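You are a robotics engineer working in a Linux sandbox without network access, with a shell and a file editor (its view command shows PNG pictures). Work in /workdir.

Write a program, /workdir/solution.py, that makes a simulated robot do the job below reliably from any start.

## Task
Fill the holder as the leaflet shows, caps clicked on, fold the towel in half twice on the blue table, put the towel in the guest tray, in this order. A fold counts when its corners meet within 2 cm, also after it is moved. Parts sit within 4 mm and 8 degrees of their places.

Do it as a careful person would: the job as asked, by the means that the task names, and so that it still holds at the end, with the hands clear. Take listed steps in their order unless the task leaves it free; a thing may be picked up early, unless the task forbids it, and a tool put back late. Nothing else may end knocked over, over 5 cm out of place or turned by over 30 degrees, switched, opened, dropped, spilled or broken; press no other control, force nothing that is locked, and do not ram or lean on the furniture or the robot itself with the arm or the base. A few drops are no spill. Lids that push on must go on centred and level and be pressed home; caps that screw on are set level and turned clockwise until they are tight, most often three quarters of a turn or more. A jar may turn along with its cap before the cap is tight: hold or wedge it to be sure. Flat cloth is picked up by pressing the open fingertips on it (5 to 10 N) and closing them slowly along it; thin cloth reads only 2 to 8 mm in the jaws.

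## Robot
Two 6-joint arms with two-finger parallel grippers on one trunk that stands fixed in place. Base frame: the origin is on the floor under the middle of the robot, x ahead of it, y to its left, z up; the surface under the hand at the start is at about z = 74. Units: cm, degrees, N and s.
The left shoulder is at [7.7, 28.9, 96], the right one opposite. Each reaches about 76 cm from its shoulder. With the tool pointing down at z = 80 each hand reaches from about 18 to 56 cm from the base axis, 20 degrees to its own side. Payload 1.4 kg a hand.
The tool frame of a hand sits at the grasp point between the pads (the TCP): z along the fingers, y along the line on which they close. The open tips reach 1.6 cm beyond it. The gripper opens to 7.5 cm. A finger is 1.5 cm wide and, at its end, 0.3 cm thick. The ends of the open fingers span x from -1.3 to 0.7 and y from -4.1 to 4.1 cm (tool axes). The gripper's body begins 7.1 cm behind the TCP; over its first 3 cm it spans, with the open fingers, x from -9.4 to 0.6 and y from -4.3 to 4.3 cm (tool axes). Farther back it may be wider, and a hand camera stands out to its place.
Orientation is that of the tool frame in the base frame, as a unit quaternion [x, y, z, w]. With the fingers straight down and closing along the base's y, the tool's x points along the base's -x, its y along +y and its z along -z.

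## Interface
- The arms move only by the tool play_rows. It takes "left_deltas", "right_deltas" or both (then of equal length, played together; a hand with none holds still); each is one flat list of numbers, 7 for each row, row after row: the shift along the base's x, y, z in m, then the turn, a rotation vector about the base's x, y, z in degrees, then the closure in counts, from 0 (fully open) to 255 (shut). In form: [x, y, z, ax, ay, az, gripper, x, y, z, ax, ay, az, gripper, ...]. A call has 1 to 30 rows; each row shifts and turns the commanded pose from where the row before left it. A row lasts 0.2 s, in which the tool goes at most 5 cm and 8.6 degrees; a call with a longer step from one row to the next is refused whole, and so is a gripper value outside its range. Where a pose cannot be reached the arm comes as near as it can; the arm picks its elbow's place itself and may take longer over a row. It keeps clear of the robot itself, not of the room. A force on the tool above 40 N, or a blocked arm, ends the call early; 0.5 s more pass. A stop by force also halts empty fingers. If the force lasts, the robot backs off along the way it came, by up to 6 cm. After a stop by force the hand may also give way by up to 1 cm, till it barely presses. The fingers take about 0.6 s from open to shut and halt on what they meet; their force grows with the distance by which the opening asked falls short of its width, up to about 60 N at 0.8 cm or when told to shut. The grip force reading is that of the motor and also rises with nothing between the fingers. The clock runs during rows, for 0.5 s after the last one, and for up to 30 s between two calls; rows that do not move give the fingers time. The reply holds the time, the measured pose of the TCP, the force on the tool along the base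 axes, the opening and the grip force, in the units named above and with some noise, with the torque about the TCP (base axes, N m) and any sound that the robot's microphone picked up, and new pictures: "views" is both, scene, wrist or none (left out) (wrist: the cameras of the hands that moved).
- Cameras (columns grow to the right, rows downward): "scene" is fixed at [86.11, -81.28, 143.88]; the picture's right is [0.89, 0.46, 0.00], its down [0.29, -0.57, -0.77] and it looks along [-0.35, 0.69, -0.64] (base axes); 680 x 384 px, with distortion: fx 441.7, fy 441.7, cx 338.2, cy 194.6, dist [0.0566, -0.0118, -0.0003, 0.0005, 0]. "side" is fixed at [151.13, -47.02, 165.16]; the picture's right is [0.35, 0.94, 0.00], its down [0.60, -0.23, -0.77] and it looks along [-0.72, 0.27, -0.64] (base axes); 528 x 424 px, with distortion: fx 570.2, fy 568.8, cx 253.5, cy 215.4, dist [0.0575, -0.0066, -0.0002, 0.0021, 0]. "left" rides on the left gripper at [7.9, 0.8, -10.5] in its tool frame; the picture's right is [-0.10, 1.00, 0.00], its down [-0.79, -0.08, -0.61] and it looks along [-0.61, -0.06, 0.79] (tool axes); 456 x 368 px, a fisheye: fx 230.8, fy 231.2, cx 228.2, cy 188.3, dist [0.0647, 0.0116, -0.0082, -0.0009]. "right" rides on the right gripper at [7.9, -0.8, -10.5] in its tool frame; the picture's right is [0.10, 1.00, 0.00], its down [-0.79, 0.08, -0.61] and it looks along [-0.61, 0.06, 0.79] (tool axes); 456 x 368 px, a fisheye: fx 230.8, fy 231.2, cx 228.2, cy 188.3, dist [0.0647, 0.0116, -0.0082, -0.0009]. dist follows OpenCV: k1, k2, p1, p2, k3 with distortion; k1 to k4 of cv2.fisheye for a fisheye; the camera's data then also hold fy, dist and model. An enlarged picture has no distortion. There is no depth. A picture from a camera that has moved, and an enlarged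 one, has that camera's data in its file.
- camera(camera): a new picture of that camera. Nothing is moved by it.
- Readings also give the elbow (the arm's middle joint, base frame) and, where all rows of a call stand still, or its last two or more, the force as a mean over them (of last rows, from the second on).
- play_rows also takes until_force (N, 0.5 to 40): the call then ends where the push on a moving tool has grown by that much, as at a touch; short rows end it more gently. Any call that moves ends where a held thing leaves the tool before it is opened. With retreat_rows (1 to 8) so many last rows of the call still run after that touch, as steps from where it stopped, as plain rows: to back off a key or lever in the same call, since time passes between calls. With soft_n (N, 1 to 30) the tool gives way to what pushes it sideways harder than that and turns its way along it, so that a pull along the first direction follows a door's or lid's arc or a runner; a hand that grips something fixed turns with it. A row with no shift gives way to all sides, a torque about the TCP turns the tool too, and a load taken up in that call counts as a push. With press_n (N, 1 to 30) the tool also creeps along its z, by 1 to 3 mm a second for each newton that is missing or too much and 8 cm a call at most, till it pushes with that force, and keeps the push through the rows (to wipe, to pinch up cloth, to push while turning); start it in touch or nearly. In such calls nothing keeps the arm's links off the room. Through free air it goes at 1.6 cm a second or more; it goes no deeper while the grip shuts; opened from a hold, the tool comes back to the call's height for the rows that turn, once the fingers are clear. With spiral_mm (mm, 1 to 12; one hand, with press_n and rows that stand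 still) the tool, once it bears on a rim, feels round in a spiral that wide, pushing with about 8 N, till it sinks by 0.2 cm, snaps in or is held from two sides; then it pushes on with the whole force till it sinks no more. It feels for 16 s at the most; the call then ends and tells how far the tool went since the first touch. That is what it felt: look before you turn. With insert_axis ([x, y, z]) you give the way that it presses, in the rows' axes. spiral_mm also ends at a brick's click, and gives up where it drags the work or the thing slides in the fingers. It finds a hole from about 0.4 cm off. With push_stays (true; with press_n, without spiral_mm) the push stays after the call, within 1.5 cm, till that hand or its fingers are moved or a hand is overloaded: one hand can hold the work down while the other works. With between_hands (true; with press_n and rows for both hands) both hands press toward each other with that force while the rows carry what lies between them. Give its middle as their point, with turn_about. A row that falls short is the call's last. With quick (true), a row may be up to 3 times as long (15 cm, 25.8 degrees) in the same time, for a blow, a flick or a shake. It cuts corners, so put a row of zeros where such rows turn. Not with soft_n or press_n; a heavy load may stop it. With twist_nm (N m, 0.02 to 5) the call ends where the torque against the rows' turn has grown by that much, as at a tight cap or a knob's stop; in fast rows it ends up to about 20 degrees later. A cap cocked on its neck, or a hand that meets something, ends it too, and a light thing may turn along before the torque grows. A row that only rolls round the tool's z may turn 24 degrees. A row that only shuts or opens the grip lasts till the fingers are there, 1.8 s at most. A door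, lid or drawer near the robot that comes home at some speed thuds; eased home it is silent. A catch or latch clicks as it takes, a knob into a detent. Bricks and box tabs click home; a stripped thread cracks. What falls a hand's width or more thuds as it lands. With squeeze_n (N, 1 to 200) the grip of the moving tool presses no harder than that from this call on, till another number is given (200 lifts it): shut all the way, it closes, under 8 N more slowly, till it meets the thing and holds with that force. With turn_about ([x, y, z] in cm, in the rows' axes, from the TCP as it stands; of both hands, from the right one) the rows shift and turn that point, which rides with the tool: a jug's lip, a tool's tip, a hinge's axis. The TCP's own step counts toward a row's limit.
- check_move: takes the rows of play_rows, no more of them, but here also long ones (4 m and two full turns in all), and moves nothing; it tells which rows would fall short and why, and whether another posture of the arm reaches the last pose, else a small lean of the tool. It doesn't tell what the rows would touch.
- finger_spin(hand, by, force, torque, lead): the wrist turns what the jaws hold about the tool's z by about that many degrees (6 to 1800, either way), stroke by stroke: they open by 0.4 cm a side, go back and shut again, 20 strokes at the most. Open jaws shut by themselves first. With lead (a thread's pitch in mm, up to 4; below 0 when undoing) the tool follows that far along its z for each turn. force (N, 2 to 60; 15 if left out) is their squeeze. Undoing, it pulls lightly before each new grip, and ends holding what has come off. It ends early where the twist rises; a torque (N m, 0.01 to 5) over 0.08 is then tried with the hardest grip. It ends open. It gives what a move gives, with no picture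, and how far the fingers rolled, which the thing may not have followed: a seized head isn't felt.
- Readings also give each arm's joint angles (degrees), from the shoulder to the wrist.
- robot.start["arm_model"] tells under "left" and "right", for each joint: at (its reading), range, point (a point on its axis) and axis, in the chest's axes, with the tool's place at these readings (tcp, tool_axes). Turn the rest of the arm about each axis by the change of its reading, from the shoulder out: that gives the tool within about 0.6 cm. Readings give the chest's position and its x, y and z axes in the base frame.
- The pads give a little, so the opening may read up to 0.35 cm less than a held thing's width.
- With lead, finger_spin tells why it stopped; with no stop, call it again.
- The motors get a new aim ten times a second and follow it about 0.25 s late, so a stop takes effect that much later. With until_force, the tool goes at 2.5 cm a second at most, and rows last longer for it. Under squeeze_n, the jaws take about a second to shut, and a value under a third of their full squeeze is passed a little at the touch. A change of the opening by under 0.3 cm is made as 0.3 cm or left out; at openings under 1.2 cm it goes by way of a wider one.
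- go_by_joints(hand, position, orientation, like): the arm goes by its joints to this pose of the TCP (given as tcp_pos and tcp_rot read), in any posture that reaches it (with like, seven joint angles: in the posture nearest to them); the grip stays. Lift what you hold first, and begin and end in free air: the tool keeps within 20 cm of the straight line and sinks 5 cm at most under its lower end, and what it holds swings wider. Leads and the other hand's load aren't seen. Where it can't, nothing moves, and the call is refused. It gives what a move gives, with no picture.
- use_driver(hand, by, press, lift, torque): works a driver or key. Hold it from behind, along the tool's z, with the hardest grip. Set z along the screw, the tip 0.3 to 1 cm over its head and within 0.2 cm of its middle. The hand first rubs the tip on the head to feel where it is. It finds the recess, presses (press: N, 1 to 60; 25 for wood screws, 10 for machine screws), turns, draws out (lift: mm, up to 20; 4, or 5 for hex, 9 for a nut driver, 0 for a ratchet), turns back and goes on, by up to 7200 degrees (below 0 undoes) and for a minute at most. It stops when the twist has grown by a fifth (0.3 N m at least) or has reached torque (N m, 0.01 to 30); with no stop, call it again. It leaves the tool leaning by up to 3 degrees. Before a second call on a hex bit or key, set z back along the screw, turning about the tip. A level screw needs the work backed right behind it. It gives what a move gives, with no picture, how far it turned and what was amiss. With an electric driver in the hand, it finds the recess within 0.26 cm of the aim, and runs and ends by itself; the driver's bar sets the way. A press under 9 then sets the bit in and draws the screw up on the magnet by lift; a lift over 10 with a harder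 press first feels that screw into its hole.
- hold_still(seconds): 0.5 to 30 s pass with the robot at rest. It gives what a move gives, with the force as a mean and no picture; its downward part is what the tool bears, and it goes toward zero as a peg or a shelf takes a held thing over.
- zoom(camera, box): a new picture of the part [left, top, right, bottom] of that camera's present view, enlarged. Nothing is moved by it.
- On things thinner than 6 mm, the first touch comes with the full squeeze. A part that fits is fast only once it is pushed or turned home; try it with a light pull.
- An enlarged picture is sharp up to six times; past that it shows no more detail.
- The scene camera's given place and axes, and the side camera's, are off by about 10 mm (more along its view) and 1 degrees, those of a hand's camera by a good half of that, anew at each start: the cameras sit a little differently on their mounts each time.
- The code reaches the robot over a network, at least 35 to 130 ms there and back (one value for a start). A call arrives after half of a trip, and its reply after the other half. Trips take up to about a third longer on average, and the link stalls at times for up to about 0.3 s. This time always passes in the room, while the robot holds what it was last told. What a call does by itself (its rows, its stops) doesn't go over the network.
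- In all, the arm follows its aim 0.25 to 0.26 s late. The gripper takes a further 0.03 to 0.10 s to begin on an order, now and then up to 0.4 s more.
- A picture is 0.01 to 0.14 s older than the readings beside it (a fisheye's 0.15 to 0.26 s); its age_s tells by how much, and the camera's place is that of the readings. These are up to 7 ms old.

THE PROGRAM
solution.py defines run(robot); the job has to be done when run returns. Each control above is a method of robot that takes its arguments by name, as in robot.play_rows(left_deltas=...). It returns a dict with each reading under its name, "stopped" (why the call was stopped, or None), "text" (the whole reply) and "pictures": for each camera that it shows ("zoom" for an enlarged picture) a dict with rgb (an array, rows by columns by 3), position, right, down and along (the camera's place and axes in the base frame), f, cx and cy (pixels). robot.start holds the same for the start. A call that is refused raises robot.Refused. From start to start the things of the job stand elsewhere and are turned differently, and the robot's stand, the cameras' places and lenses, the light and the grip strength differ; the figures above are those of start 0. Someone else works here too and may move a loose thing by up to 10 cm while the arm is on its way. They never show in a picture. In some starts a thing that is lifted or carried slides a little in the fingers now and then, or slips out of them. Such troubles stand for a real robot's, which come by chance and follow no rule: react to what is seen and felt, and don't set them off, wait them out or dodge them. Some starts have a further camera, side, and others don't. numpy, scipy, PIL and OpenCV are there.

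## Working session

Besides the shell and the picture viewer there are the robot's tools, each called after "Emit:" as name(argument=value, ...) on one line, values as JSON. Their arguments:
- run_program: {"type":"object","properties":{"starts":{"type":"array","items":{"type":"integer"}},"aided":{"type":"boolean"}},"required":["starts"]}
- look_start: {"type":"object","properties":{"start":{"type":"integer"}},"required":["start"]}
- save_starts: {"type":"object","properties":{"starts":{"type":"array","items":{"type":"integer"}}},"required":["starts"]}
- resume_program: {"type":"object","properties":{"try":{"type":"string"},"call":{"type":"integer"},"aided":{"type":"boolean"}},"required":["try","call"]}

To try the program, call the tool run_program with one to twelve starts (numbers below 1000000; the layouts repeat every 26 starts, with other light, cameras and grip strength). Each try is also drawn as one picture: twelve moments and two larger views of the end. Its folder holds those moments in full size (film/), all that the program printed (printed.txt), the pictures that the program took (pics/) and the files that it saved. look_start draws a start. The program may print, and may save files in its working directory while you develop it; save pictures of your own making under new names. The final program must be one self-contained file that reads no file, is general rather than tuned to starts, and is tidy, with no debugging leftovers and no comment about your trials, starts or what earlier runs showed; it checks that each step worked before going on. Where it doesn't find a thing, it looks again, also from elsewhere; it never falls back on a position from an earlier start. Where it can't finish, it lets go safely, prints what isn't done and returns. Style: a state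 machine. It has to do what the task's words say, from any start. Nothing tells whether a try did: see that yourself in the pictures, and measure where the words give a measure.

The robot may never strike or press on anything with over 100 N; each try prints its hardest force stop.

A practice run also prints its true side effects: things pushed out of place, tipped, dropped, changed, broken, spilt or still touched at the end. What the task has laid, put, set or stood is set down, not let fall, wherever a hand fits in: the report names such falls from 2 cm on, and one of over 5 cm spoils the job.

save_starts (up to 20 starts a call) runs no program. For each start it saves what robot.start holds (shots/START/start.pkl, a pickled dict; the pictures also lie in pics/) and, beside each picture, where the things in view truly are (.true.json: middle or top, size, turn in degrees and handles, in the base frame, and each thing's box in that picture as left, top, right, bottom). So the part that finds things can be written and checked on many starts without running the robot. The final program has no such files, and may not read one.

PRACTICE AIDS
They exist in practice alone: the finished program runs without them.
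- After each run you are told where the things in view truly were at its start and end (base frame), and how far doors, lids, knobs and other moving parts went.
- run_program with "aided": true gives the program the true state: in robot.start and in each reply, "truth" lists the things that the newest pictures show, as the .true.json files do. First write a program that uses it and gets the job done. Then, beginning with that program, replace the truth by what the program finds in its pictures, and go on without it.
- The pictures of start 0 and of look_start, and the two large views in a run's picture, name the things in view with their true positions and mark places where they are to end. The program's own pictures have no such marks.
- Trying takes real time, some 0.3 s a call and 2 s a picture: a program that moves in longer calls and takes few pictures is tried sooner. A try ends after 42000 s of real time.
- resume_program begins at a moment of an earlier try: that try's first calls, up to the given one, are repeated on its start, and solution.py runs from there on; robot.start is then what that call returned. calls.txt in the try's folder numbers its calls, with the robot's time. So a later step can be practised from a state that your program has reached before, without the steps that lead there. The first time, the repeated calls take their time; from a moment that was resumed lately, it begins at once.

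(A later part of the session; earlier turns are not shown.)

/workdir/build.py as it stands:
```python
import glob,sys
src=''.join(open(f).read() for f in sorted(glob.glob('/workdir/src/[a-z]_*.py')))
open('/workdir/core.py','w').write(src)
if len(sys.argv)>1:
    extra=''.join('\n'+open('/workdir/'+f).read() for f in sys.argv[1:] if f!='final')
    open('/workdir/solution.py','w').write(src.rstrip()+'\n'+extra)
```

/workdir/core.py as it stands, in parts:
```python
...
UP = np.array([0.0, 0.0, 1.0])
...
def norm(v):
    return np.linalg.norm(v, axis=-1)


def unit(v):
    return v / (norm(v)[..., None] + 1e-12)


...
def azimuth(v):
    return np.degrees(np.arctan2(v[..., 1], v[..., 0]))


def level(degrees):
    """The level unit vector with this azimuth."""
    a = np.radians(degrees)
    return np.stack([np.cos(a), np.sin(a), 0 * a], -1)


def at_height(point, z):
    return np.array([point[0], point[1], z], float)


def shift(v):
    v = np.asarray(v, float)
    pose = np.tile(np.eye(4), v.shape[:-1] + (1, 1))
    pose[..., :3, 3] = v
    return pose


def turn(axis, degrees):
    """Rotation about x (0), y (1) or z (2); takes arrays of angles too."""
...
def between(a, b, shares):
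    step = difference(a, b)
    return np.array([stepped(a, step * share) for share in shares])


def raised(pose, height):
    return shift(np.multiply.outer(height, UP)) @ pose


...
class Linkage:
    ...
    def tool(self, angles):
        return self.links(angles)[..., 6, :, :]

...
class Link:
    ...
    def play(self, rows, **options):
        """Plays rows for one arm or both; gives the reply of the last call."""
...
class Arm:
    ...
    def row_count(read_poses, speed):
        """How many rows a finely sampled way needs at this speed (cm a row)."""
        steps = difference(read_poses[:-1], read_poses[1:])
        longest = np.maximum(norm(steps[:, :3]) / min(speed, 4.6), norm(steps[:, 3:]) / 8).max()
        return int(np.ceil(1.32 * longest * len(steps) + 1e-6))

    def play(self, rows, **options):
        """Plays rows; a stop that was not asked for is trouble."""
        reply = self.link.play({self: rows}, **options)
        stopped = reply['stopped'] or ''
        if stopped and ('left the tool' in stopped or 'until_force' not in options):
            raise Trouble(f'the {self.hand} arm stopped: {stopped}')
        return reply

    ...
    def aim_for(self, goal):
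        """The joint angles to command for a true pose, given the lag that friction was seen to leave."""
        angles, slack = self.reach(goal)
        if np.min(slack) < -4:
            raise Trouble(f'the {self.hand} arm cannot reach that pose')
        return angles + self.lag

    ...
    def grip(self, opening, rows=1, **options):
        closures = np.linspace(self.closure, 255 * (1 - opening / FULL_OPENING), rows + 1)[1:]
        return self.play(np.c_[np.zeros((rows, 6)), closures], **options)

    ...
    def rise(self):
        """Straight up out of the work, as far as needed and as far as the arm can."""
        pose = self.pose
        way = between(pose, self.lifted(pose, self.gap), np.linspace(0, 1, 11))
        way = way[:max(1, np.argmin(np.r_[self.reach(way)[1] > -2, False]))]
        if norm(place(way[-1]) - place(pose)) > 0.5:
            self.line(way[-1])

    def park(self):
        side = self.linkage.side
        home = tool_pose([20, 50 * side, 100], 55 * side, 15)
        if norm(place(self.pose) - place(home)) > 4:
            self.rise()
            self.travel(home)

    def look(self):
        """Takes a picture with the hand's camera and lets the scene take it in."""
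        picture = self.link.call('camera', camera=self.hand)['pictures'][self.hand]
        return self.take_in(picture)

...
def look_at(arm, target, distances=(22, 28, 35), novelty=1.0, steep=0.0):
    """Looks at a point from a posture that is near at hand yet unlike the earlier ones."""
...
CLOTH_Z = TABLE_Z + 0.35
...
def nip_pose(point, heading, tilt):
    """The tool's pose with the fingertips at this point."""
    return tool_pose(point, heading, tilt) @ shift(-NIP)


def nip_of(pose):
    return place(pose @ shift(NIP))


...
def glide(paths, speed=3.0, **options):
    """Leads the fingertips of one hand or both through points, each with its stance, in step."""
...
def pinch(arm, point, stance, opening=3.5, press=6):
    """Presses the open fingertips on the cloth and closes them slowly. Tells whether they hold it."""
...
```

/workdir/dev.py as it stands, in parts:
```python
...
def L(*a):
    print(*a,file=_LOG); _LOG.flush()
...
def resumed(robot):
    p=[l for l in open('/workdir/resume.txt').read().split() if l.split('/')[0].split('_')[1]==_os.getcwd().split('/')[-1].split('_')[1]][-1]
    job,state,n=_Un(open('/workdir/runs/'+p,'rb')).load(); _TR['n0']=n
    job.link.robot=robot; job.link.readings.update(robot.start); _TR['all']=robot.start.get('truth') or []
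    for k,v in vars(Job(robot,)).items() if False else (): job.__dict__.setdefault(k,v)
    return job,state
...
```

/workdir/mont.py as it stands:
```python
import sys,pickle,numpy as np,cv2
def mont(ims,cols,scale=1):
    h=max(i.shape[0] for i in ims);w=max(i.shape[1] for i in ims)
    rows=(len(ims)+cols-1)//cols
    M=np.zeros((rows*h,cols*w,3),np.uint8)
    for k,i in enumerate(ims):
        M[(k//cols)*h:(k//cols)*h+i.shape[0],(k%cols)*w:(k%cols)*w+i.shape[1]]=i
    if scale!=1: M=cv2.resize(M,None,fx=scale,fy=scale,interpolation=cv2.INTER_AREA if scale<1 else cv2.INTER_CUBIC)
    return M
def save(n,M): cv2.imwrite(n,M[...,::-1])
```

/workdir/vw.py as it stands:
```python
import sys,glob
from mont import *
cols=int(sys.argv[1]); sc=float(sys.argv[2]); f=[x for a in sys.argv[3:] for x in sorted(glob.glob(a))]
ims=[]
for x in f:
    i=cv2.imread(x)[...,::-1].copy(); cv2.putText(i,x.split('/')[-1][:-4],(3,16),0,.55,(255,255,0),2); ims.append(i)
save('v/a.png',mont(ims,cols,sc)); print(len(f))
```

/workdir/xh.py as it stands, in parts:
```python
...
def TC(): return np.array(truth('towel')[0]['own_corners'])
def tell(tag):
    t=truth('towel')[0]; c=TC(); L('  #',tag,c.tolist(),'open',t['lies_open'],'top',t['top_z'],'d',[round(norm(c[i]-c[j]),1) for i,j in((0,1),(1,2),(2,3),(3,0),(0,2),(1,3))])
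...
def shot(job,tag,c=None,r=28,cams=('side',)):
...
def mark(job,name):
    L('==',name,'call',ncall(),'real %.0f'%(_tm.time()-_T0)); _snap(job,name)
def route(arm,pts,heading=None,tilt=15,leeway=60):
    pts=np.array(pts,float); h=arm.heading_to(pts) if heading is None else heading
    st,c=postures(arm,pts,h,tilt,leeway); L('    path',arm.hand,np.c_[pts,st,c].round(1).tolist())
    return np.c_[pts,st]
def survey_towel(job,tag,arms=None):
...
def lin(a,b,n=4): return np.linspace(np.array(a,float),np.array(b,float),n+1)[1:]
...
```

View /workdir/v/a.png

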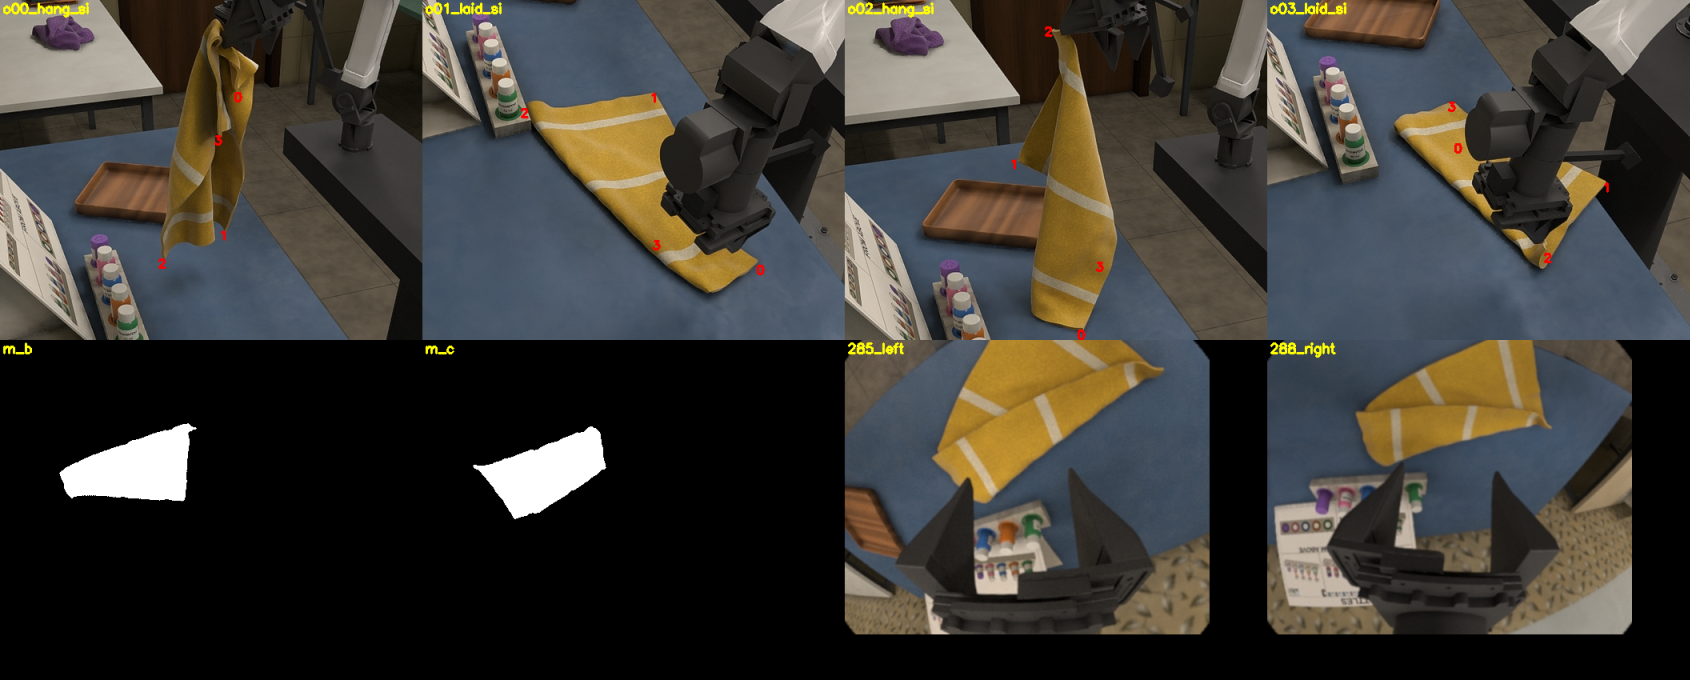

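```bash
cd /workdir && cat >> xh.py <<'E'
def inward(f,tip,d=2.8):
    tip=at_height(tip,CLOTH_Z); return tip+d*unit(f.points[norm(f.points-tip)<5].mean(0)-tip)
def both(job,centres,yaw,span,heading,tilt=15,speed=3,**k):
    centres=np.array(centres,float); h=np.multiply.outer(np.broadcast_to(span,len(centres))/2,level(yaw+90))
    glide({a:route(a,centres+s*h,heading,tilt) for a,s in zip(job.arms,(1,-1))},speed,**k)
def span(job): return norm(nip_of(job.left.pose)-nip_of(job.right.pose))
def opn(job,o=3,rows=2,arms=None):
    job.link.play({a:np.c_[np.zeros((rows,6)),np.linspace(a.closure,255*(1-o/7.5),rows+1)[1:]] for a in arms or job.arms})
E
cat > x1.py <<'E'
def main(robot):
    job,state=resumed(robot); sc=job.scene; Lf,Rt=job.arms
    f=survey_towel(job,'b'); c=TC()
    Rt.park(); Lf.rise()
    for arm,j in((Lf,0),(Rt,1)):
        p=inward(f,c[j]); L('held',pinch(arm,p,route(arm,[p],0,10)[0,3:]))
    mark(job,'held')
    a,b=nip_of(Lf.pose),nip_of(Rt.pose); m=(a+b)/2; s=norm(a-b)
    both(job,np.r_[lin(m,at_height(m,108),4),lin(at_height(m,108),(52,8,108),2)],0,s-2,0)
    shot(job,'hang',(50,8,92))
    for w in np.arange(s-1,44,1.5):
        both(job,[(52,8,108)],0,w,0); L('span',w,span(job)); tell('')
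        if w-span(job)>2.5: break
    shot(job,'taut',(50,8,92))
    w=span(job)-1
    both(job,lin((52,8,108),(55,8,103),1),0,w,0)
    both(job,lin((55,8,103),(32,8,75.3),5),0,w,0)
    shot(job,'down'); opn(job); Lf.rise(); Rt.rise(); shot(job,'free')
    survey_towel(job,'c'); mark(job,'flat')
E
echo 028_start29/snap/263.pkl > resume.txt; python build.py dev.py xh.py x1.py
```

```text
(no output)
```

Emit:
resume_program(try="028_start29", call=263, aided=true)

```text
start 29: the program ran to its end; ended at 513 s after 42 calls; force stops 0; side effects: none; picture: runs/029_start29/film.png
truly, at the start (base frame, cm): mini shampoo bottle middle [51.7, 18.0, 77.6], turned 176.0 degrees; mini hair oil bottle middle [76.4, 18.5, 77.6], turned 27.0 degrees; mini body wash bottle middle [32.2, 11.8, 77.6], turned 161.0 degrees; mini lotion bottle middle [62.8, 14.0, 77.6], turned -108.0 degrees; talc shaker middle [52.3, 7.5, 77.3], turned 70.0 degrees; bottle cap middle [45.7, 26.6, 74.8], turned -64.0 degrees; bottle cap middle [54.1, 23.5, 74.8], turned 90.0 degrees; bottle cap middle [52.6, 38.8, 74.8], turned -158.0 degrees; bottle cap middle [46.7, 10.9, 74.8], turned 67.0 degrees; towel middle [46.9, -14.5, 76.3], its own corners [[43.2, -5.2, 74.3], [43.0, -18.4, 74.3], [44.2, -27.9, 74.3], [49.9, -3.7, 74.3]], 26% lying open; blue table top [64.0, -7.0, 74.0], turned -90.0 degrees; tray top [48.1, -42.3, 74.5], turned -119.0 degrees; guest tray middle [48.1, -42.3, 75.4], turned -119.0 degrees; bottle holder middle [62.5, -7.0, 75.2], turned -90.0 degrees
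truly, at the end (base frame, cm): mini shampoo bottle middle [62.5, 4.3, 78.4], turned 166.0 degrees; mini hair oil bottle middle [62.4, -1.3, 78.4], turned 36.0 degrees; mini body wash bottle middle [62.6, -7.1, 78.4], turned 132.0 degrees; mini lotion bottle middle [62.6, -12.6, 78.4], turned -145.0 degrees; talc shaker middle [62.6, -18.2, 78.1], turned 58.0 degrees; bottle cap middle [62.6, -7.1, 81.9], turned -93.0 degrees; bottle cap middle [62.4, -1.3, 81.9], turned 69.0 degrees; bottle cap middle [62.5, 4.3, 81.9], turned 166.0 degrees; bottle cap middle [62.6, -12.6, 81.9], turned 39.0 degrees; towel middle [42.3, 8.8, 74.5], its own corners [[29.1, 27.5, 74.6], [30.0, -11.4, 74.4], [50.9, -10.7, 74.3], [54.4, 28.7, 74.3]], 90% lying open; blue table top [64.0, -7.0, 74.0], turned -90.0 degrees; tray top [48.1, -42.3, 74.5], turned -119.0 degrees; bottle holder middle [62.5, -7.0, 75.2], turned -90.0 degrees; leaflet middle [78.0, -17.2, 87.3], turned -87.0 degrees
```

```bash
cd /workdir && grep -v "approach\|park\|look\|path\|zoom" runs/029_start29/log.txt | cut -c1-250;  python vw.py 4 0.8 'runs/029_start29/o*.png' 'runs/029_start29/m_c.png' $(ls runs/029_start29/my/*{left,right}.png | sort | tail -2)
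```

```text
264 t426 survey_towel>rise>line 1  l [42.55 42.43 83.94] F[1.4 0.4 1. ] gap 3.0/0.1 
  # b area 658 [[37.2, 41.2, 74.7], [36.6, 5.2, 74.3], [59.0, 2.4, 74.8], [48.3, 33.2, 74.3]] open 0.63 top 76.8 d [36.0, 22.6, 32.6, 13.7, 44.5, 30.3]
271 t447 pinch>travel>pass_through 10  l [39.65 40.45 85.38] F[-1.  -0.1  0.7] gap 3.45/0.1 
273 t450 main>pinch>line 3  l [39.86 40.48 76.1 ] F[ 0.3 -0.3  1.1] gap 3.45/0.0 
274 t452 main>pinch>grip 3 {'press_n': 6, 'insert_axis': [0, 0, -1], 'squeeze_n': 200} l [39.87 40.49 75.96] F[-0.9  0.4  4.7] gap 3.45/0.0 
275 t455 _run_code>main>pinch 8 {'press_n': 6, 'insert_axis': [0, 0, -1]} l [40.1  40.51 76.21] F[ 0.4  0.4 -0.1] gap 0.54/5.2 stopped in row 7 (left hand): the held thing left the tool; the commanded p
276 t456 _run_code>main>pinch 2  l [40.08 40.48 76.17] F[ 0.1 -0.2  0.9] gap 0.39/53.5 
held True
277 t462 pinch>travel>pass_through 27  r [38.84  7.45 86.36] F[0.4 0.9 0.1] gap 3.48/0.1 
279 t466 main>pinch>line 5  r [38.34  7.77 76.43] F[0.2 0.8 0.6] gap 3.48/0.1 
280 t467 main>pinch>grip 3 {'press_n': 6, 'insert_axis': [0, 0, -1], 'squeeze_n': 200} r [38.32  7.79 76.25] F[-0.7 -0.5  3.5] gap 3.48/0.0 
281 t476 _run_code>main>pinch 8 {'press_n': 6, 'insert_axis': [0, 0, -1]} r [38.86  8.5  76.18] F[-1.2 -1.1  6. ] gap 0.3/59.8 
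282 t477 _run_code>main>pinch 2  r [38.86  8.5  76.18] F[-1.8 -1.1  6.5] gap 0.3/60.0 
held True
== held call 282 real 223
283 t482 main>both>glide 25  l [ 51.06  23.26 109.55] F[-0.9  0.3 -1.8] gap 0.36/53.0 r [ 50.6   -6.7  106.41] F[-0.8  1.4 -0.2] gap 0.27/60.2 
284 camera side _run_code>main>shot
  # hang [[49.5, 24.0, 107.1], [51.3, -8.5, 103.4], [53.0, -7.3, 82.8], [56.5, 29.9, 90.3]] open 0.24 top 109.8 d [32.8, 20.7, 38.1, 19.1, 39.8, 40.9]
286 t483 main>both>glide 1  l [ 51.12  23.55 109.4 ] F[0.2 0.3 0.3] gap 0.36/53.3 r [ 50.63  -7.2  106.44] F[0.  0.6 0.3] gap 0.27/59.7 
span 31.14970901651199 31.240858013932968
  #  [[49.5, 24.1, 106.9], [51.3, -9.0, 103.4], [52.8, -7.5, 82.8], [56.5, 29.7, 90.1]] open 0.24 top 109.6 d [33.3, 20.7, 38.1, 19.0, 39.9, 41.3]
287 t484 main>both>glide 1  l [ 51.15  24.39 109.27] F[-0.1  0.7 -0.6] gap 0.36/53.1 r [ 50.69  -8.03 106.39] F[1.5 1.6 0.3] gap 0.27/60.1 
span 32.64970901651199 32.883460578609046
  #  [[49.5, 24.9, 106.8], [51.4, -9.7, 103.2], [52.7, -7.5, 82.7], [56.4, 30.2, 89.8]] open 0.22 top 109.4 d [34.8, 20.7, 38.5, 19.1, 40.5, 42.4]
288 t485 main>both>glide 1  l [ 51.13  24.88 109.28] F[-1.2 -0.8 -0.2] gap 0.36/53.1 r [ 50.73  -8.44 106.6 ] F[1.3 2.3 0.6] gap 0.3/60.2 
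span 34.14970901651199 33.71900143729003
  #  [[49.5, 25.4, 106.8], [51.4, -10.0, 103.4], [52.4, -7.6, 82.9], [56.4, 30.2, 89.7]] open 0.19 top 109.4 d [35.6, 20.7, 38.6, 19.1, 40.8, 42.8]
289 t486 main>both>glide 1  l [ 51.02  25.18 109.35] F[-0.6 -2.  -0.3] gap 0.36/53.7 r [ 50.72  -8.65 106.72] F[1.7 3.1 1.6] gap 0.3/60.2 
span 35.64970901651199 34.14997752939748
  #  [[49.4, 25.6, 106.8], [51.5, -10.1, 103.4], [52.5, -7.6, 83.0], [56.4, 30.0, 89.6]] open 0.18 top 109.5 d [35.9, 20.6, 38.4, 19.1, 41.0, 42.7]
290 t486 main>both>glide 1  l [ 50.97  25.38 109.26] F[ 0.7 -3.1 -0.4] gap 0.36/53.3 r [ 50.82  -8.83 106.89] F[0.8 2.5 0.8] gap 0.3/59.9 
span 37.14970901651199 34.447088252945036
  #  [[49.3, 25.7, 106.7], [51.6, -10.2, 103.6], [52.6, -7.9, 83.3], [56.3, 29.8, 89.4]] open 0.17 top 109.4 d [36.1, 20.5, 38.4, 19.1, 41.1, 42.7]
  # taut [[49.3, 25.7, 106.7], [51.6, -10.2, 103.6], [52.8, -7.9, 83.3], [56.3, 29.7, 89.4]] open 0.17 top 109.4 d [36.1, 20.5, 38.3, 19.1, 41.1, 42.6]
292 t488 main>both>glide 3  l [ 54.03  24.78 104.62] F[-0.4 -0.7 -1.1] gap 0.36/53.0 r [ 53.6   -8.25 101.88] F[-2.2 -0.5 -0.9] gap 0.3/59.9 
293 t492 main>both>glide 17  l [32.13 24.45 76.94] F[-0.8 -0.6  0.4] gap 0.36/52.8 r [32.47 -8.09 76.03] F[ 2.  -1.3  9.2] gap 0.27/59.9 
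  # down [[29.8, 25.3, 75.7], [31.7, -10.6, 74.6], [51.2, -10.4, 74.3], [54.2, 29.0, 74.3]] open 0.86 top 76.5 d [36.0, 19.5, 39.5, 24.7, 41.6, 45.5]
295 t493 _run_code>main>opn 2  l [31.98 24.43 76.88] F[ 0.1 -0.2  0.2] gap 2.97/0.0 r [32.31 -8.11 75.92] F[1.4 0.1 8. ] gap 2.91/0.0 
296 t495 main>rise>line 5  l [31.85 24.34 85.33] F[ 0.5 -0.1 -0.5] gap 2.97/0.1 
297 t496 main>rise>line 5  r [31.25 -9.09 82.71] F[ 0.  -0.3 -0.3] gap 2.97/0.0 
  # free [[29.1, 27.5, 74.6], [30.0, -11.4, 74.4], [50.9, -10.7, 74.3], [54.4, 28.7, 74.3]] open 0.9 top 76.2 d [38.9, 20.9, 39.6, 25.3, 44.0, 46.9]
  # c area 920 [[29.1, 27.5, 74.6], [30.0, -11.4, 74.4], [50.9, -10.7, 74.3], [54.4, 28.7, 74.3]] open 0.9 top 76.2 d [38.9, 20.9, 39.6, 25.3, 44.0, 46.9]
== flat call 305 real 313
7
```

View /workdir/v/a.png

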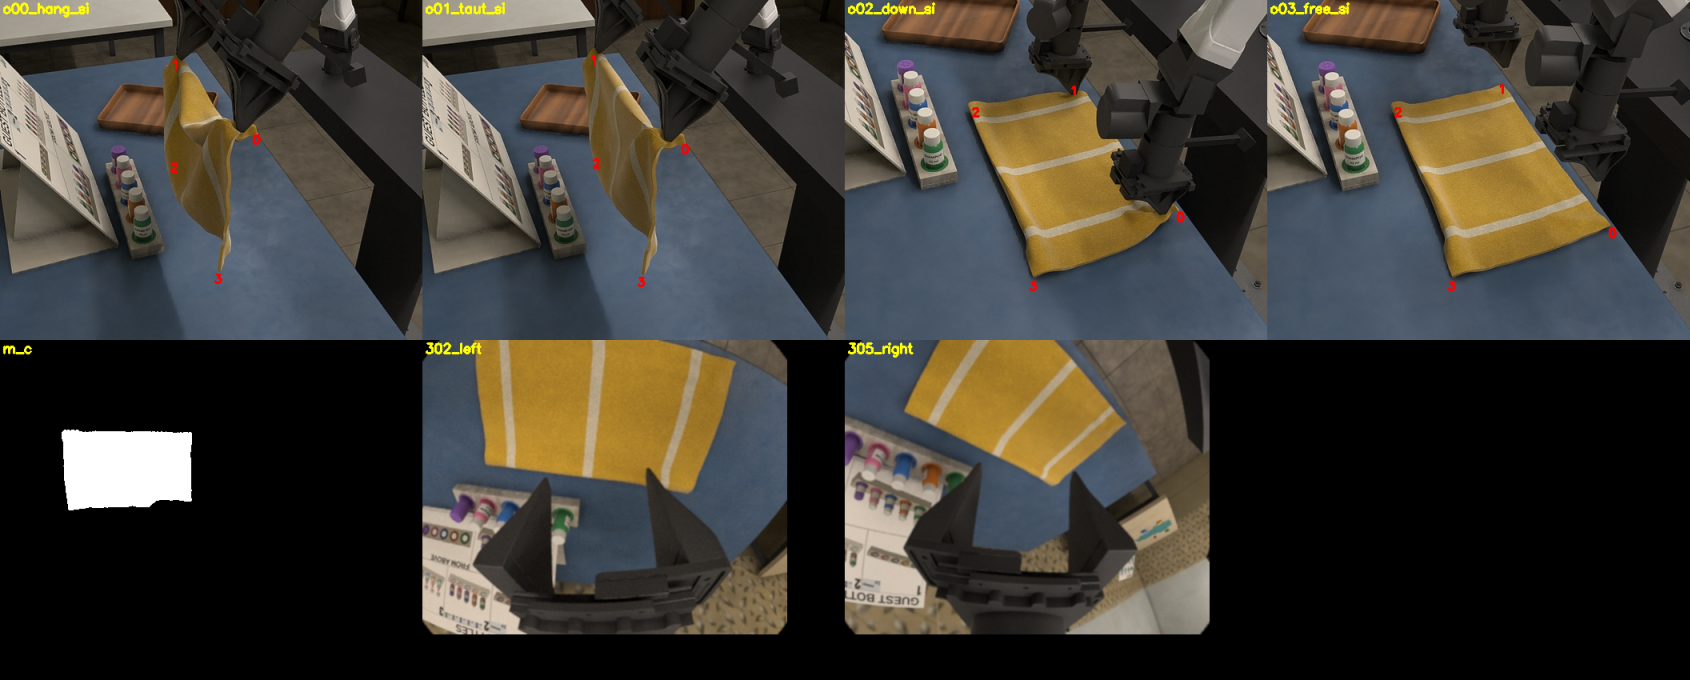

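```bash
cd /workdir && cat > x1.py <<'E'
def main(robot):
    job,state=resumed(robot); sc=job.scene; Lf,Rt=job.arms
    c=TC(); e=unit(c[0]-c[1])*(1,1,0); n=np.cross(e,UP)
    Lf.rise()
    for arm,p in((Rt,c[1]+2.2*e+2*n),(Lf,c[0]-2.2*e+2*n)):
        L('held',pinch(arm,p,route(arm,[p],0,10)[0,3:]))
    mark(job,'held')
    a,b=nip_of(Lf.pose),nip_of(Rt.pose); m=(a+b)/2; s=norm(a-b)-3.0; x0=30; y=6
    both(job,np.r_[lin(m,(x0+6,y,101),4),[(x0,y,101)]],0,s,0)
    shot(job,'hang',(x0,y,88))
    d=np.array([0.01,.5,1,2,3.5,6,10,14.5]); 
    both(job,np.c_[x0+d+6*(1-np.exp(-d/2)),y+0*d,99-d],0,s,0)
    shot(job,'half',(x0+12,y,78))
    c=TC(); hem=(c[2]+c[3])/2; m=(nip_of(Lf.pose)+nip_of(Rt.pose))/2
    both(job,[(m[0]-3,y,84),(hem[0]+6,y,80.5),(hem[0]+3.5,y,77.5)],0,s,0)
    shot(job,'near',(x0+12,y,76)); Lf.look(); Rt.look()
    c=TC(); hem=(c[2]+c[3])/2; yaw=azimuth(c[3]-c[2])-90
    both(job,[at_height(hem+2*level(yaw),76.3),at_height(hem+2*level(yaw),74.6)],yaw,s,0,speed=1)
    shot(job,'down',(x0+12,y,76)); opn(job,3.5,5); Lf.rise(); Rt.rise(); shot(job,'free')
    survey_towel(job,'c'); mark(job,'fold1')
E
echo 029_start29/snap/305.pkl > resume.txt; python build.py dev.py xh.py x1.py
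cat > lg <<'E'
#!/bin/bash
r=$(ls -d /workdir/runs/${1}_* | tail -1); [ -d /workdir/runs/$1 ] && r=/workdir/runs/$1
grep -v "approach\|park\|look\|path\|zoom\|travel\|camera\|rise\|^  File\|\^\^" $r/log.txt | sed "s/{'press_n': \([0-9]*\)[^}]*}/P\1/; s/_run_code>//; s/main>//" | cut -c1-${2:-200}
E
chmod +x lg
```

```text
(no output)
```

Emit:
resume_program(try="029_start29", call=305, aided=true)

```text
start 29: the program ran to its end; ended at 573 s after 35 calls; force stops 0; side effects: none; picture: runs/030_start29/film.png
truly, at the start (base frame, cm): mini shampoo bottle middle [51.7, 18.0, 77.6], turned 176.0 degrees; mini hair oil bottle middle [76.4, 18.5, 77.6], turned 27.0 degrees; mini body wash bottle middle [32.2, 11.8, 77.6], turned 161.0 degrees; mini lotion bottle middle [62.8, 14.0, 77.6], turned -108.0 degrees; talc shaker middle [52.3, 7.5, 77.3], turned 70.0 degrees; bottle cap middle [45.7, 26.6, 74.8], turned -64.0 degrees; bottle cap middle [54.1, 23.5, 74.8], turned 90.0 degrees; bottle cap middle [52.6, 38.8, 74.8], turned -158.0 degrees; bottle cap middle [46.7, 10.9, 74.8], turned 67.0 degrees; towel middle [46.9, -14.5, 76.3], its own corners [[43.2, -5.2, 74.3], [43.0, -18.4, 74.3], [44.2, -27.9, 74.3], [49.9, -3.7, 74.3]], 26% lying open; blue table top [64.0, -7.0, 74.0], turned -90.0 degrees; tray top [48.1, -42.3, 74.5], turned -119.0 degrees; guest tray middle [48.1, -42.3, 75.4], turned -119.0 degrees; bottle holder middle [62.5, -7.0, 75.2], turned -90.0 degrees
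truly, at the end (base frame, cm): mini shampoo bottle middle [62.5, 4.3, 78.4], turned 166.0 degrees; mini hair oil bottle middle [62.4, -1.3, 78.4], turned 36.0 degrees; mini body wash bottle middle [62.6, -7.1, 78.4], turned 132.0 degrees; mini lotion bottle middle [62.6, -12.6, 78.4], turned -145.0 degrees; talc shaker middle [62.6, -18.2, 78.1], turned 58.0 degrees; bottle cap middle [62.6, -7.1, 81.9], turned -93.0 degrees; bottle cap middle [62.4, -1.3, 81.9], turned 69.0 degrees; bottle cap middle [62.5, 4.3, 81.9], turned 166.0 degrees; bottle cap middle [62.6, -12.6, 81.9], turned 39.0 degrees; towel middle [47.8, 6.5, 74.6], its own corners [[40.8, 24.0, 75.6], [42.1, -13.1, 75.0], [41.2, -12.9, 74.4], [41.6, 26.3, 74.5]], 52% lying open; blue table top [64.0, -7.0, 74.0], turned -90.0 degrees; tray top [48.1, -42.3, 74.5], turned -119.0 degrees; bottle holder middle [62.5, -7.0, 75.2], turned -90.0 degrees; leaflet middle [78.0, -17.2, 87.3], turned -87.0 degrees
```

```bash
cd /workdir && ./lg 030;  python vw.py 5 0.8 'runs/030_start29/o*.png' 'runs/030_start29/m_c.png' $(ls runs/030_start29/my/*{left,right}.png | sort | tail -4)
```

```text
308 t519 pinch>line 4  r [31.76 -8.64 76.17] F[ 0.  -0.4  0.7] gap 3.51/0.0 
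309 t520 pinch>grip 3 P6 r [31.79 -8.63 75.99] F[-0.7 -0.3  4.3] gap 3.51/0.1 
310 t523 pinch 8 P6 r [32.01 -8.21 75.96] F[-1.2 -0.1  6.3] gap 0.39/41.0 
311 t524 pinch 2  r [32.01 -8.21 75.96] F[0.3 0.4 6. ] gap 0.39/40.6 
held True
314 t530 pinch>line 3  l [31.29 25.21 75.93] F[-0.6 -0.1  1.8] gap 3.51/0.0 
315 t531 pinch>grip 3 P6 l [31.3  25.18 75.81] F[-0.6  0.7  5. ] gap 3.51/0.1 
316 t534 pinch 8 P6 l [31.37 24.62 75.81] F[ 0.  -1.5  6.8] gap 0.42/60.0 
317 t536 pinch 2  l [31.37 24.61 75.8 ] F[-0.8 -1.5  6.6] gap 0.42/60.0 
held True
== held call 317 real 288
318 t539 both>glide 16  l [ 29.64  21.22 102.2 ] F[ 1.9 -0.1 -0.6] gap 0.39/60.5 r [ 30.12  -8.88 101.77] F[ 0.4  1.6 -0.2] gap 0.39/40.4 
  # hang [[27.2, 21.9, 99.9], [29.7, -11.0, 99.0], [32.5, -12.8, 81.2], [32.3, 26.2, 82.7]] open 0.32 top 102.2 d [33.0, 18.1, 39.0, 18.4, 39.8, 40.7]
321 t543 both>glide 13  l [49.79 21.55 85.89] F[-3.1  0.2  0.9] gap 0.39/60.0 r [49.86 -9.02 85.09] F[-1.3 -0.3  0.1] gap 0.39/40.6 
  # half [[47.2, 21.7, 83.6], [49.3, -10.9, 82.4], [42.0, -13.0, 74.6], [41.8, 26.7, 74.6]] open 0.51 top 86.0 d [32.7, 10.9, 39.7, 11.6, 36.2, 39.1]
323 t544 both>glide 5  l [44.84 21.51 78.5 ] F[1.  0.2 0.5] gap 0.39/60.3 r [44.98 -9.29 77.75] F[ 0.9 -0.2  0. ] gap 0.39/40.6 
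  # near [[42.3, 21.9, 76.2], [44.4, -11.5, 75.1], [42.0, -13.0, 74.6], [41.8, 26.7, 74.6]] open 0.51 top 78.5 d [33.5, 2.9, 39.7, 5.1, 34.9, 38.3]
327 t547 both>glide 6  l [43.55 22.2  76.37] F[-1.2 -0.2  3.6] gap 0.39/59.6 r [44.31 -7.97 76.46] F[-0.5 -0.1  6.1] gap 0.39/41.2 
  # down [[41.1, 22.6, 74.8], [43.8, -10.5, 74.8], [41.6, -12.7, 74.5], [41.8, 26.7, 74.5]] open 0.51 top 76.5 d [33.2, 3.1, 39.4, 4.2, 35.3, 37.3]
329 t549 opn 5  l [43.66 22.51 76.34] F[-0.5  0.2  3.4] gap 3.51/0.1 r [44.51 -7.96 76.74] F[-0.2 -0.9  0.9] gap 3.51/0.1 
  # free [[40.8, 24.0, 75.6], [42.1, -13.1, 75.0], [41.2, -12.9, 74.4], [41.6, 26.3, 74.5]] open 0.52 top 75.8 d [37.1, 1.1, 39.2, 2.7, 36.9, 39.4]
  # c area 526 [[40.8, 24.0, 75.6], [42.1, -13.1, 75.0], [41.2, -12.9, 74.4], [41.6, 26.3, 74.5]] open 0.52 top 75.8 d [37.1, 1.1, 39.2, 2.7, 36.9, 39.4]
== fold1 call 340 real 386
10
```

View /workdir/v/a.png

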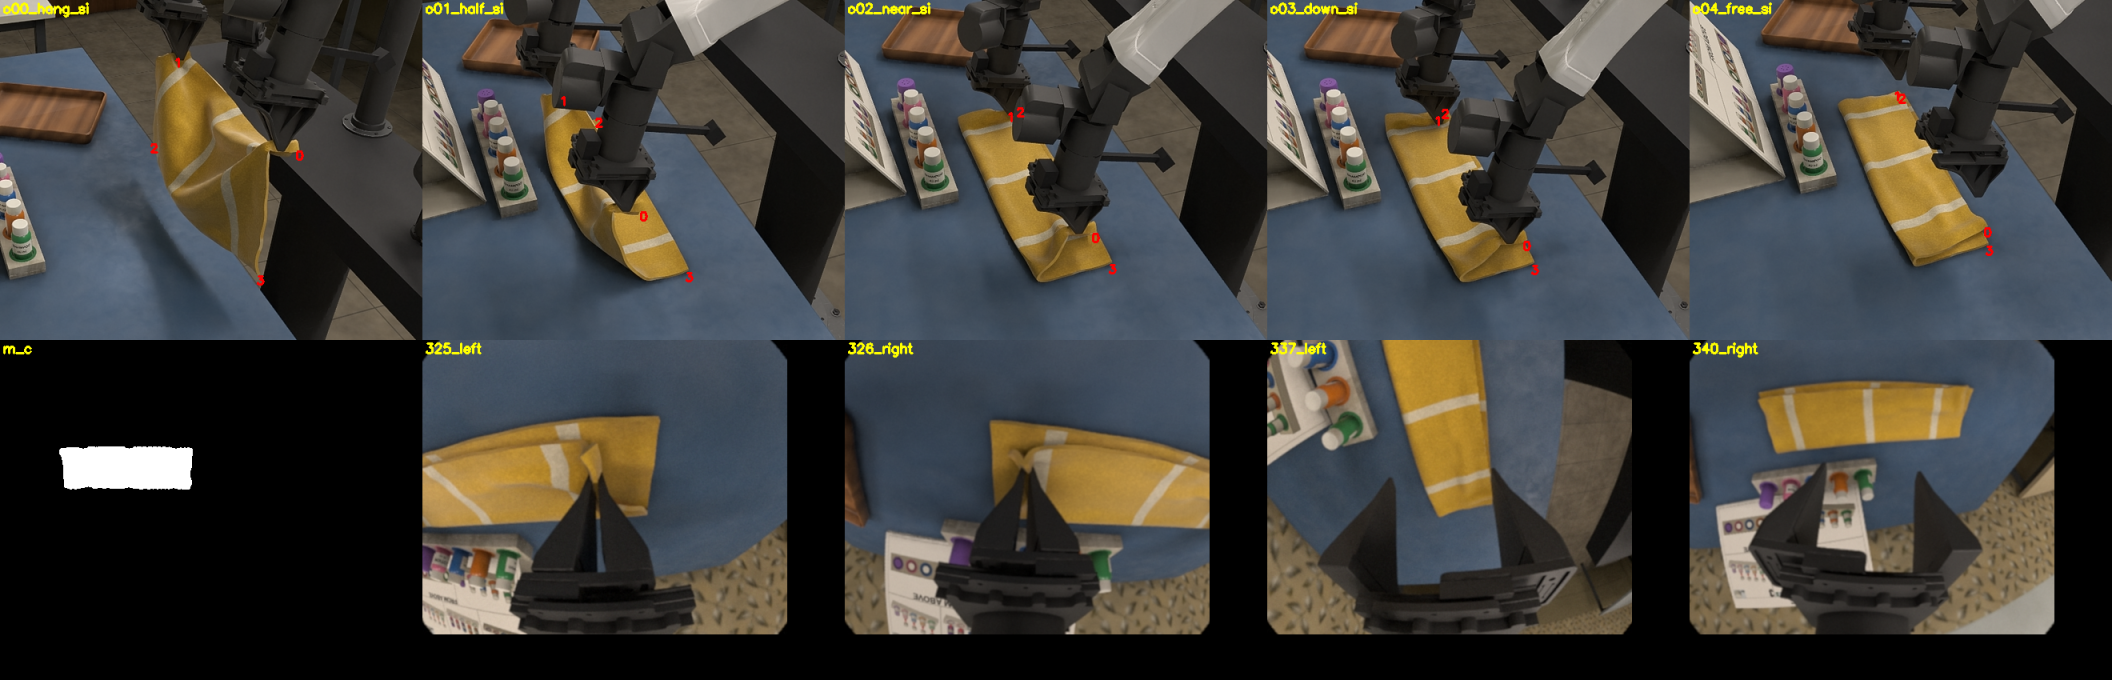

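```bash
cd /workdir
cat >> xh.py <<'E'
def variant():
    v=open('/workdir/variants.txt').read().split('\n'); open('/workdir/variants.txt','w').write('\n'.join(v[1:])); L('variant',v[0]); return eval(v[0])
def lead(arm,poses,speed=3):
    keys=np.concatenate([[arm.command],arm.linkage.tool(arm.aim_for(np.array(poses)))])
    rows=np.concatenate([arm.rows(between(a,b,np.linspace(0,1,1+max(1,int(np.ceil(arm.row_count(np.array([a,b]),speed)/1.32)))))) for a,b in zip(keys[:-1],keys[1:])])
    arm.play(rows)
def leaned(p,h,t,lean): return shift(p)@turn(2,h)@turn(0,lean)@nip_pose(np.zeros(3),0,t)
E
cat > x1.py <<'E'
def main(robot):
    job,state=resumed(robot); sc=job.scene; Lf,Rt=job.arms
    inset,op,lean=variant()
    c=TC(); Lf.park(); arm=Rt
    e=unit((c[3]-c[2])*(1,1,0)); n=np.cross(e,UP); h=azimuth(n)
    p=(c[1]+c[2])/2+inset*e+4*n; q=c[3]-max(inset,0.5)*e+4*n
    L('held',pinch(arm,p,(h,10),op)); arm.look()
    p=at_height(p,75); q=at_height(q,75); R=norm(q-p)/2; m=(p+q)/2
    def at(a): return leaned(m-e*R*np.cos(np.radians(a))+UP*R*0.8*np.sin(np.radians(a)),h,10,-lean*a/180)
    lead(arm,[at(a) for a in range(10,41,15)]); shot(job,'up',m,20)
    lead(arm,[at(a) for a in range(55,116,15)]); shot(job,'top',m,20)
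    lead(arm,[at(a) for a in range(130,176,15)]); shot(job,'near',m,20); arm.look()
    lead(arm,[raised(at(180),0.5)],1)
    arm.grip(3.5,5); shot(job,'open',m,20); lead(arm,[shift(3*e+2*UP)@at(180),shift(3*e+12*UP)@at(180)]); 
    look_at(arm,at_height(m+10*e,74),(22,28),0,2); shot(job,'free',m,20)
    mark(job,'fold2')
E
printf '(2.5,3.5,45)\n(1.0,5,45)\n' > variants.txt; echo 030_start29/snap/340.pkl > resume.txt; python build.py dev.py xh.py x1.py
```

```text
(no output)
```

Emit:
resume_program(try="030_start29", call=340, aided=true)

```text
start 29: the program ran to its end; ended at 586 s after 10 calls; force stops 0; side effects: guest towel is still touched; picture: runs/031_start29/film.png
truly, at the start (base frame, cm): mini shampoo bottle middle [51.7, 18.0, 77.6], turned 176.0 degrees; mini hair oil bottle middle [76.4, 18.5, 77.6], turned 27.0 degrees; mini body wash bottle middle [32.2, 11.8, 77.6], turned 161.0 degrees; mini lotion bottle middle [62.8, 14.0, 77.6], turned -108.0 degrees; talc shaker middle [52.3, 7.5, 77.3], turned 70.0 degrees; bottle cap middle [45.7, 26.6, 74.8], turned -64.0 degrees; bottle cap middle [54.1, 23.5, 74.8], turned 90.0 degrees; bottle cap middle [52.6, 38.8, 74.8], turned -158.0 degrees; bottle cap middle [46.7, 10.9, 74.8], turned 67.0 degrees; towel middle [46.9, -14.5, 76.3], its own corners [[43.2, -5.2, 74.3], [43.0, -18.4, 74.3], [44.2, -27.9, 74.3], [49.9, -3.7, 74.3]], 26% lying open; blue table top [64.0, -7.0, 74.0], turned -90.0 degrees; tray top [48.1, -42.3, 74.5], turned -119.0 degrees; guest tray middle [48.1, -42.3, 75.4], turned -119.0 degrees; bottle holder middle [62.5, -7.0, 75.2], turned -90.0 degrees
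truly, at the end (base frame, cm): mini shampoo bottle middle [62.5, 4.3, 78.4], turned 166.0 degrees; mini hair oil bottle middle [62.4, -1.3, 78.4], turned 36.0 degrees; mini body wash bottle middle [62.6, -7.1, 78.4], turned 132.0 degrees; mini lotion bottle middle [62.6, -12.6, 78.4], turned -145.0 degrees; talc shaker middle [62.6, -18.2, 78.1], turned 58.0 degrees; bottle cap middle [62.6, -7.1, 81.9], turned -93.0 degrees; bottle cap middle [62.4, -1.3, 81.9], turned 69.0 degrees; bottle cap middle [62.5, 4.3, 81.9], turned 166.0 degrees; bottle cap middle [62.6, -12.6, 81.9], turned 39.0 degrees; towel middle [47.5, 6.4, 75.4], its own corners [[40.9, 24.0, 75.6], [41.9, -8.4, 81.2], [40.9, -13.3, 74.5], [41.9, 26.3, 74.5]], 48% lying open; blue table top [64.0, -7.0, 74.0], turned -90.0 degrees; tray top [48.1, -42.3, 74.5], turned -119.0 degrees; bottle holder middle [62.5, -7.0, 75.2], turned -90.0 degrees; leaflet middle [78.0, -17.2, 87.3], turned -87.0 degrees; guest tray middle [48.1, -42.3, 75.4], turned -119.0 degrees
<run_path>.Trouble: the right arm cannot reach that pose
```

Emit:
resume_program(try="030_start29", call=340, aided=true)

```text
start 29: the program ran to its end; ended at 587 s after 10 calls; force stops 0; side effects: guest towel is still touched; picture: runs/032_start29/film.png
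truly, at the start (base frame, cm): mini shampoo bottle middle [51.7, 18.0, 77.6], turned 176.0 degrees; mini hair oil bottle middle [76.4, 18.5, 77.6], turned 27.0 degrees; mini body wash bottle middle [32.2, 11.8, 77.6], turned 161.0 degrees; mini lotion bottle middle [62.8, 14.0, 77.6], turned -108.0 degrees; talc shaker middle [52.3, 7.5, 77.3], turned 70.0 degrees; bottle cap middle [45.7, 26.6, 74.8], turned -64.0 degrees; bottle cap middle [54.1, 23.5, 74.8], turned 90.0 degrees; bottle cap middle [52.6, 38.8, 74.8], turned -158.0 degrees; bottle cap middle [46.7, 10.9, 74.8], turned 67.0 degrees; towel middle [46.9, -14.5, 76.3], its own corners [[43.2, -5.2, 74.3], [43.0, -18.4, 74.3], [44.2, -27.9, 74.3], [49.9, -3.7, 74.3]], 26% lying open; blue table top [64.0, -7.0, 74.0], turned -90.0 degrees; tray top [48.1, -42.3, 74.5], turned -119.0 degrees; guest tray middle [48.1, -42.3, 75.4], turned -119.0 degrees; bottle holder middle [62.5, -7.0, 75.2], turned -90.0 degrees
truly, at the end (base frame, cm): mini shampoo bottle middle [62.5, 4.3, 78.4], turned 166.0 degrees; mini hair oil bottle middle [62.4, -1.3, 78.4], turned 36.0 degrees; mini body wash bottle middle [62.6, -7.1, 78.4], turned 132.0 degrees; mini lotion bottle middle [62.6, -12.6, 78.4], turned -145.0 degrees; talc shaker middle [62.6, -18.2, 78.1], turned 58.0 degrees; bottle cap middle [62.6, -7.1, 81.9], turned -93.0 degrees; bottle cap middle [62.4, -1.3, 81.9], turned 69.0 degrees; bottle cap middle [62.5, 4.3, 81.9], turned 166.0 degrees; bottle cap middle [62.6, -12.6, 81.9], turned 39.0 degrees; towel middle [47.1, 4.8, 75.5], its own corners [[40.4, 22.3, 75.6], [42.4, -9.6, 84.1], [40.6, -15.3, 74.6], [41.3, 24.4, 74.5]], 48% lying open; blue table top [64.0, -7.0, 74.0], turned -90.0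 degrees; tray top [48.1, -42.3, 74.5], turned -119.0 degrees; bottle holder middle [62.5, -7.0, 75.2], turned -90.0 degrees; leaflet middle [78.0, -17.2, 87.3], turned -87.0 degrees; guest tray middle [48.1, -42.3, 75.4], turned -119.0 degrees
<run_path>.Trouble: the right arm cannot reach that pose
```

```bash
cd /workdir && ./lg 031; ./lg 032; python vw.py 8 0.6 'runs/031_start29/o*.png' 'runs/031_start29/my/*right.png' 'runs/032_start29/o*.png' 'runs/032_start29/my/*right.png'
```

```text
variant (2.5,3.5,45)
343 t578 pinch>line 4  r [ 45.49 -10.14  76.37] F[-1.2 -0.6  2.8] gap 3.51/0.1 
344 t579 pinch>grip 3 P6 r [ 45.5  -10.11  76.27] F[-0.2 -0.4  5.4] gap 3.51/0.0 
345 t582 pinch 8 P6 r [45.74 -9.96 76.15] F[-2.6 -0.6  6. ] gap 0.36/59.4 
346 t583 pinch 2  r [45.72 -9.91 76.16] F[-0.7  0.3  6.7] gap 0.36/60.0 
held True
348 t586 lead 6  r [45.26 -6.12 83.54] F[-1.4 -1.3  0.1] gap 0.36/59.9 
  # up [[40.9, 24.0, 75.6], [41.9, -8.4, 81.2], [40.9, -13.3, 74.5], [41.9, 26.3, 74.5]] open 0.48 top 83.2 d [32.9, 8.4, 39.6, 2.7, 37.3, 35.3]
Traceback (most recent call last):

variant (1.0,5,45)
343 t578 pinch>line 4  r [ 45.46 -11.62  76.36] F[-0.9 -0.1  0.9] gap 5.01/0.0 
344 t579 pinch>grip 3 P6 r [ 45.47 -11.6   76.22] F[-0.8 -0.6  3.2] gap 5.01/0.2 
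345 t584 pinch 8 P6 r [ 46.05 -10.96  76.1 ] F[-1.2  0.8  7.2] gap 0.39/59.7 
346 t584 pinch 2  r [ 46.05 -10.95  76.1 ] F[-0.6 -0.2  7.9] gap 0.39/59.3 
held True
348 t586 lead 6  r [44.73 -7.51 84.09] F[-2.3 -1.1 -0.8] gap 0.36/59.9 
  # up [[40.4, 22.3, 75.6], [42.4, -9.6, 84.1], [40.6, -15.3, 74.6], [41.3, 24.4, 74.5]] open 0.48 top 84.5 d [33.1, 11.2, 39.7, 2.5, 37.6, 35.3]
Traceback (most recent call last):

4
```

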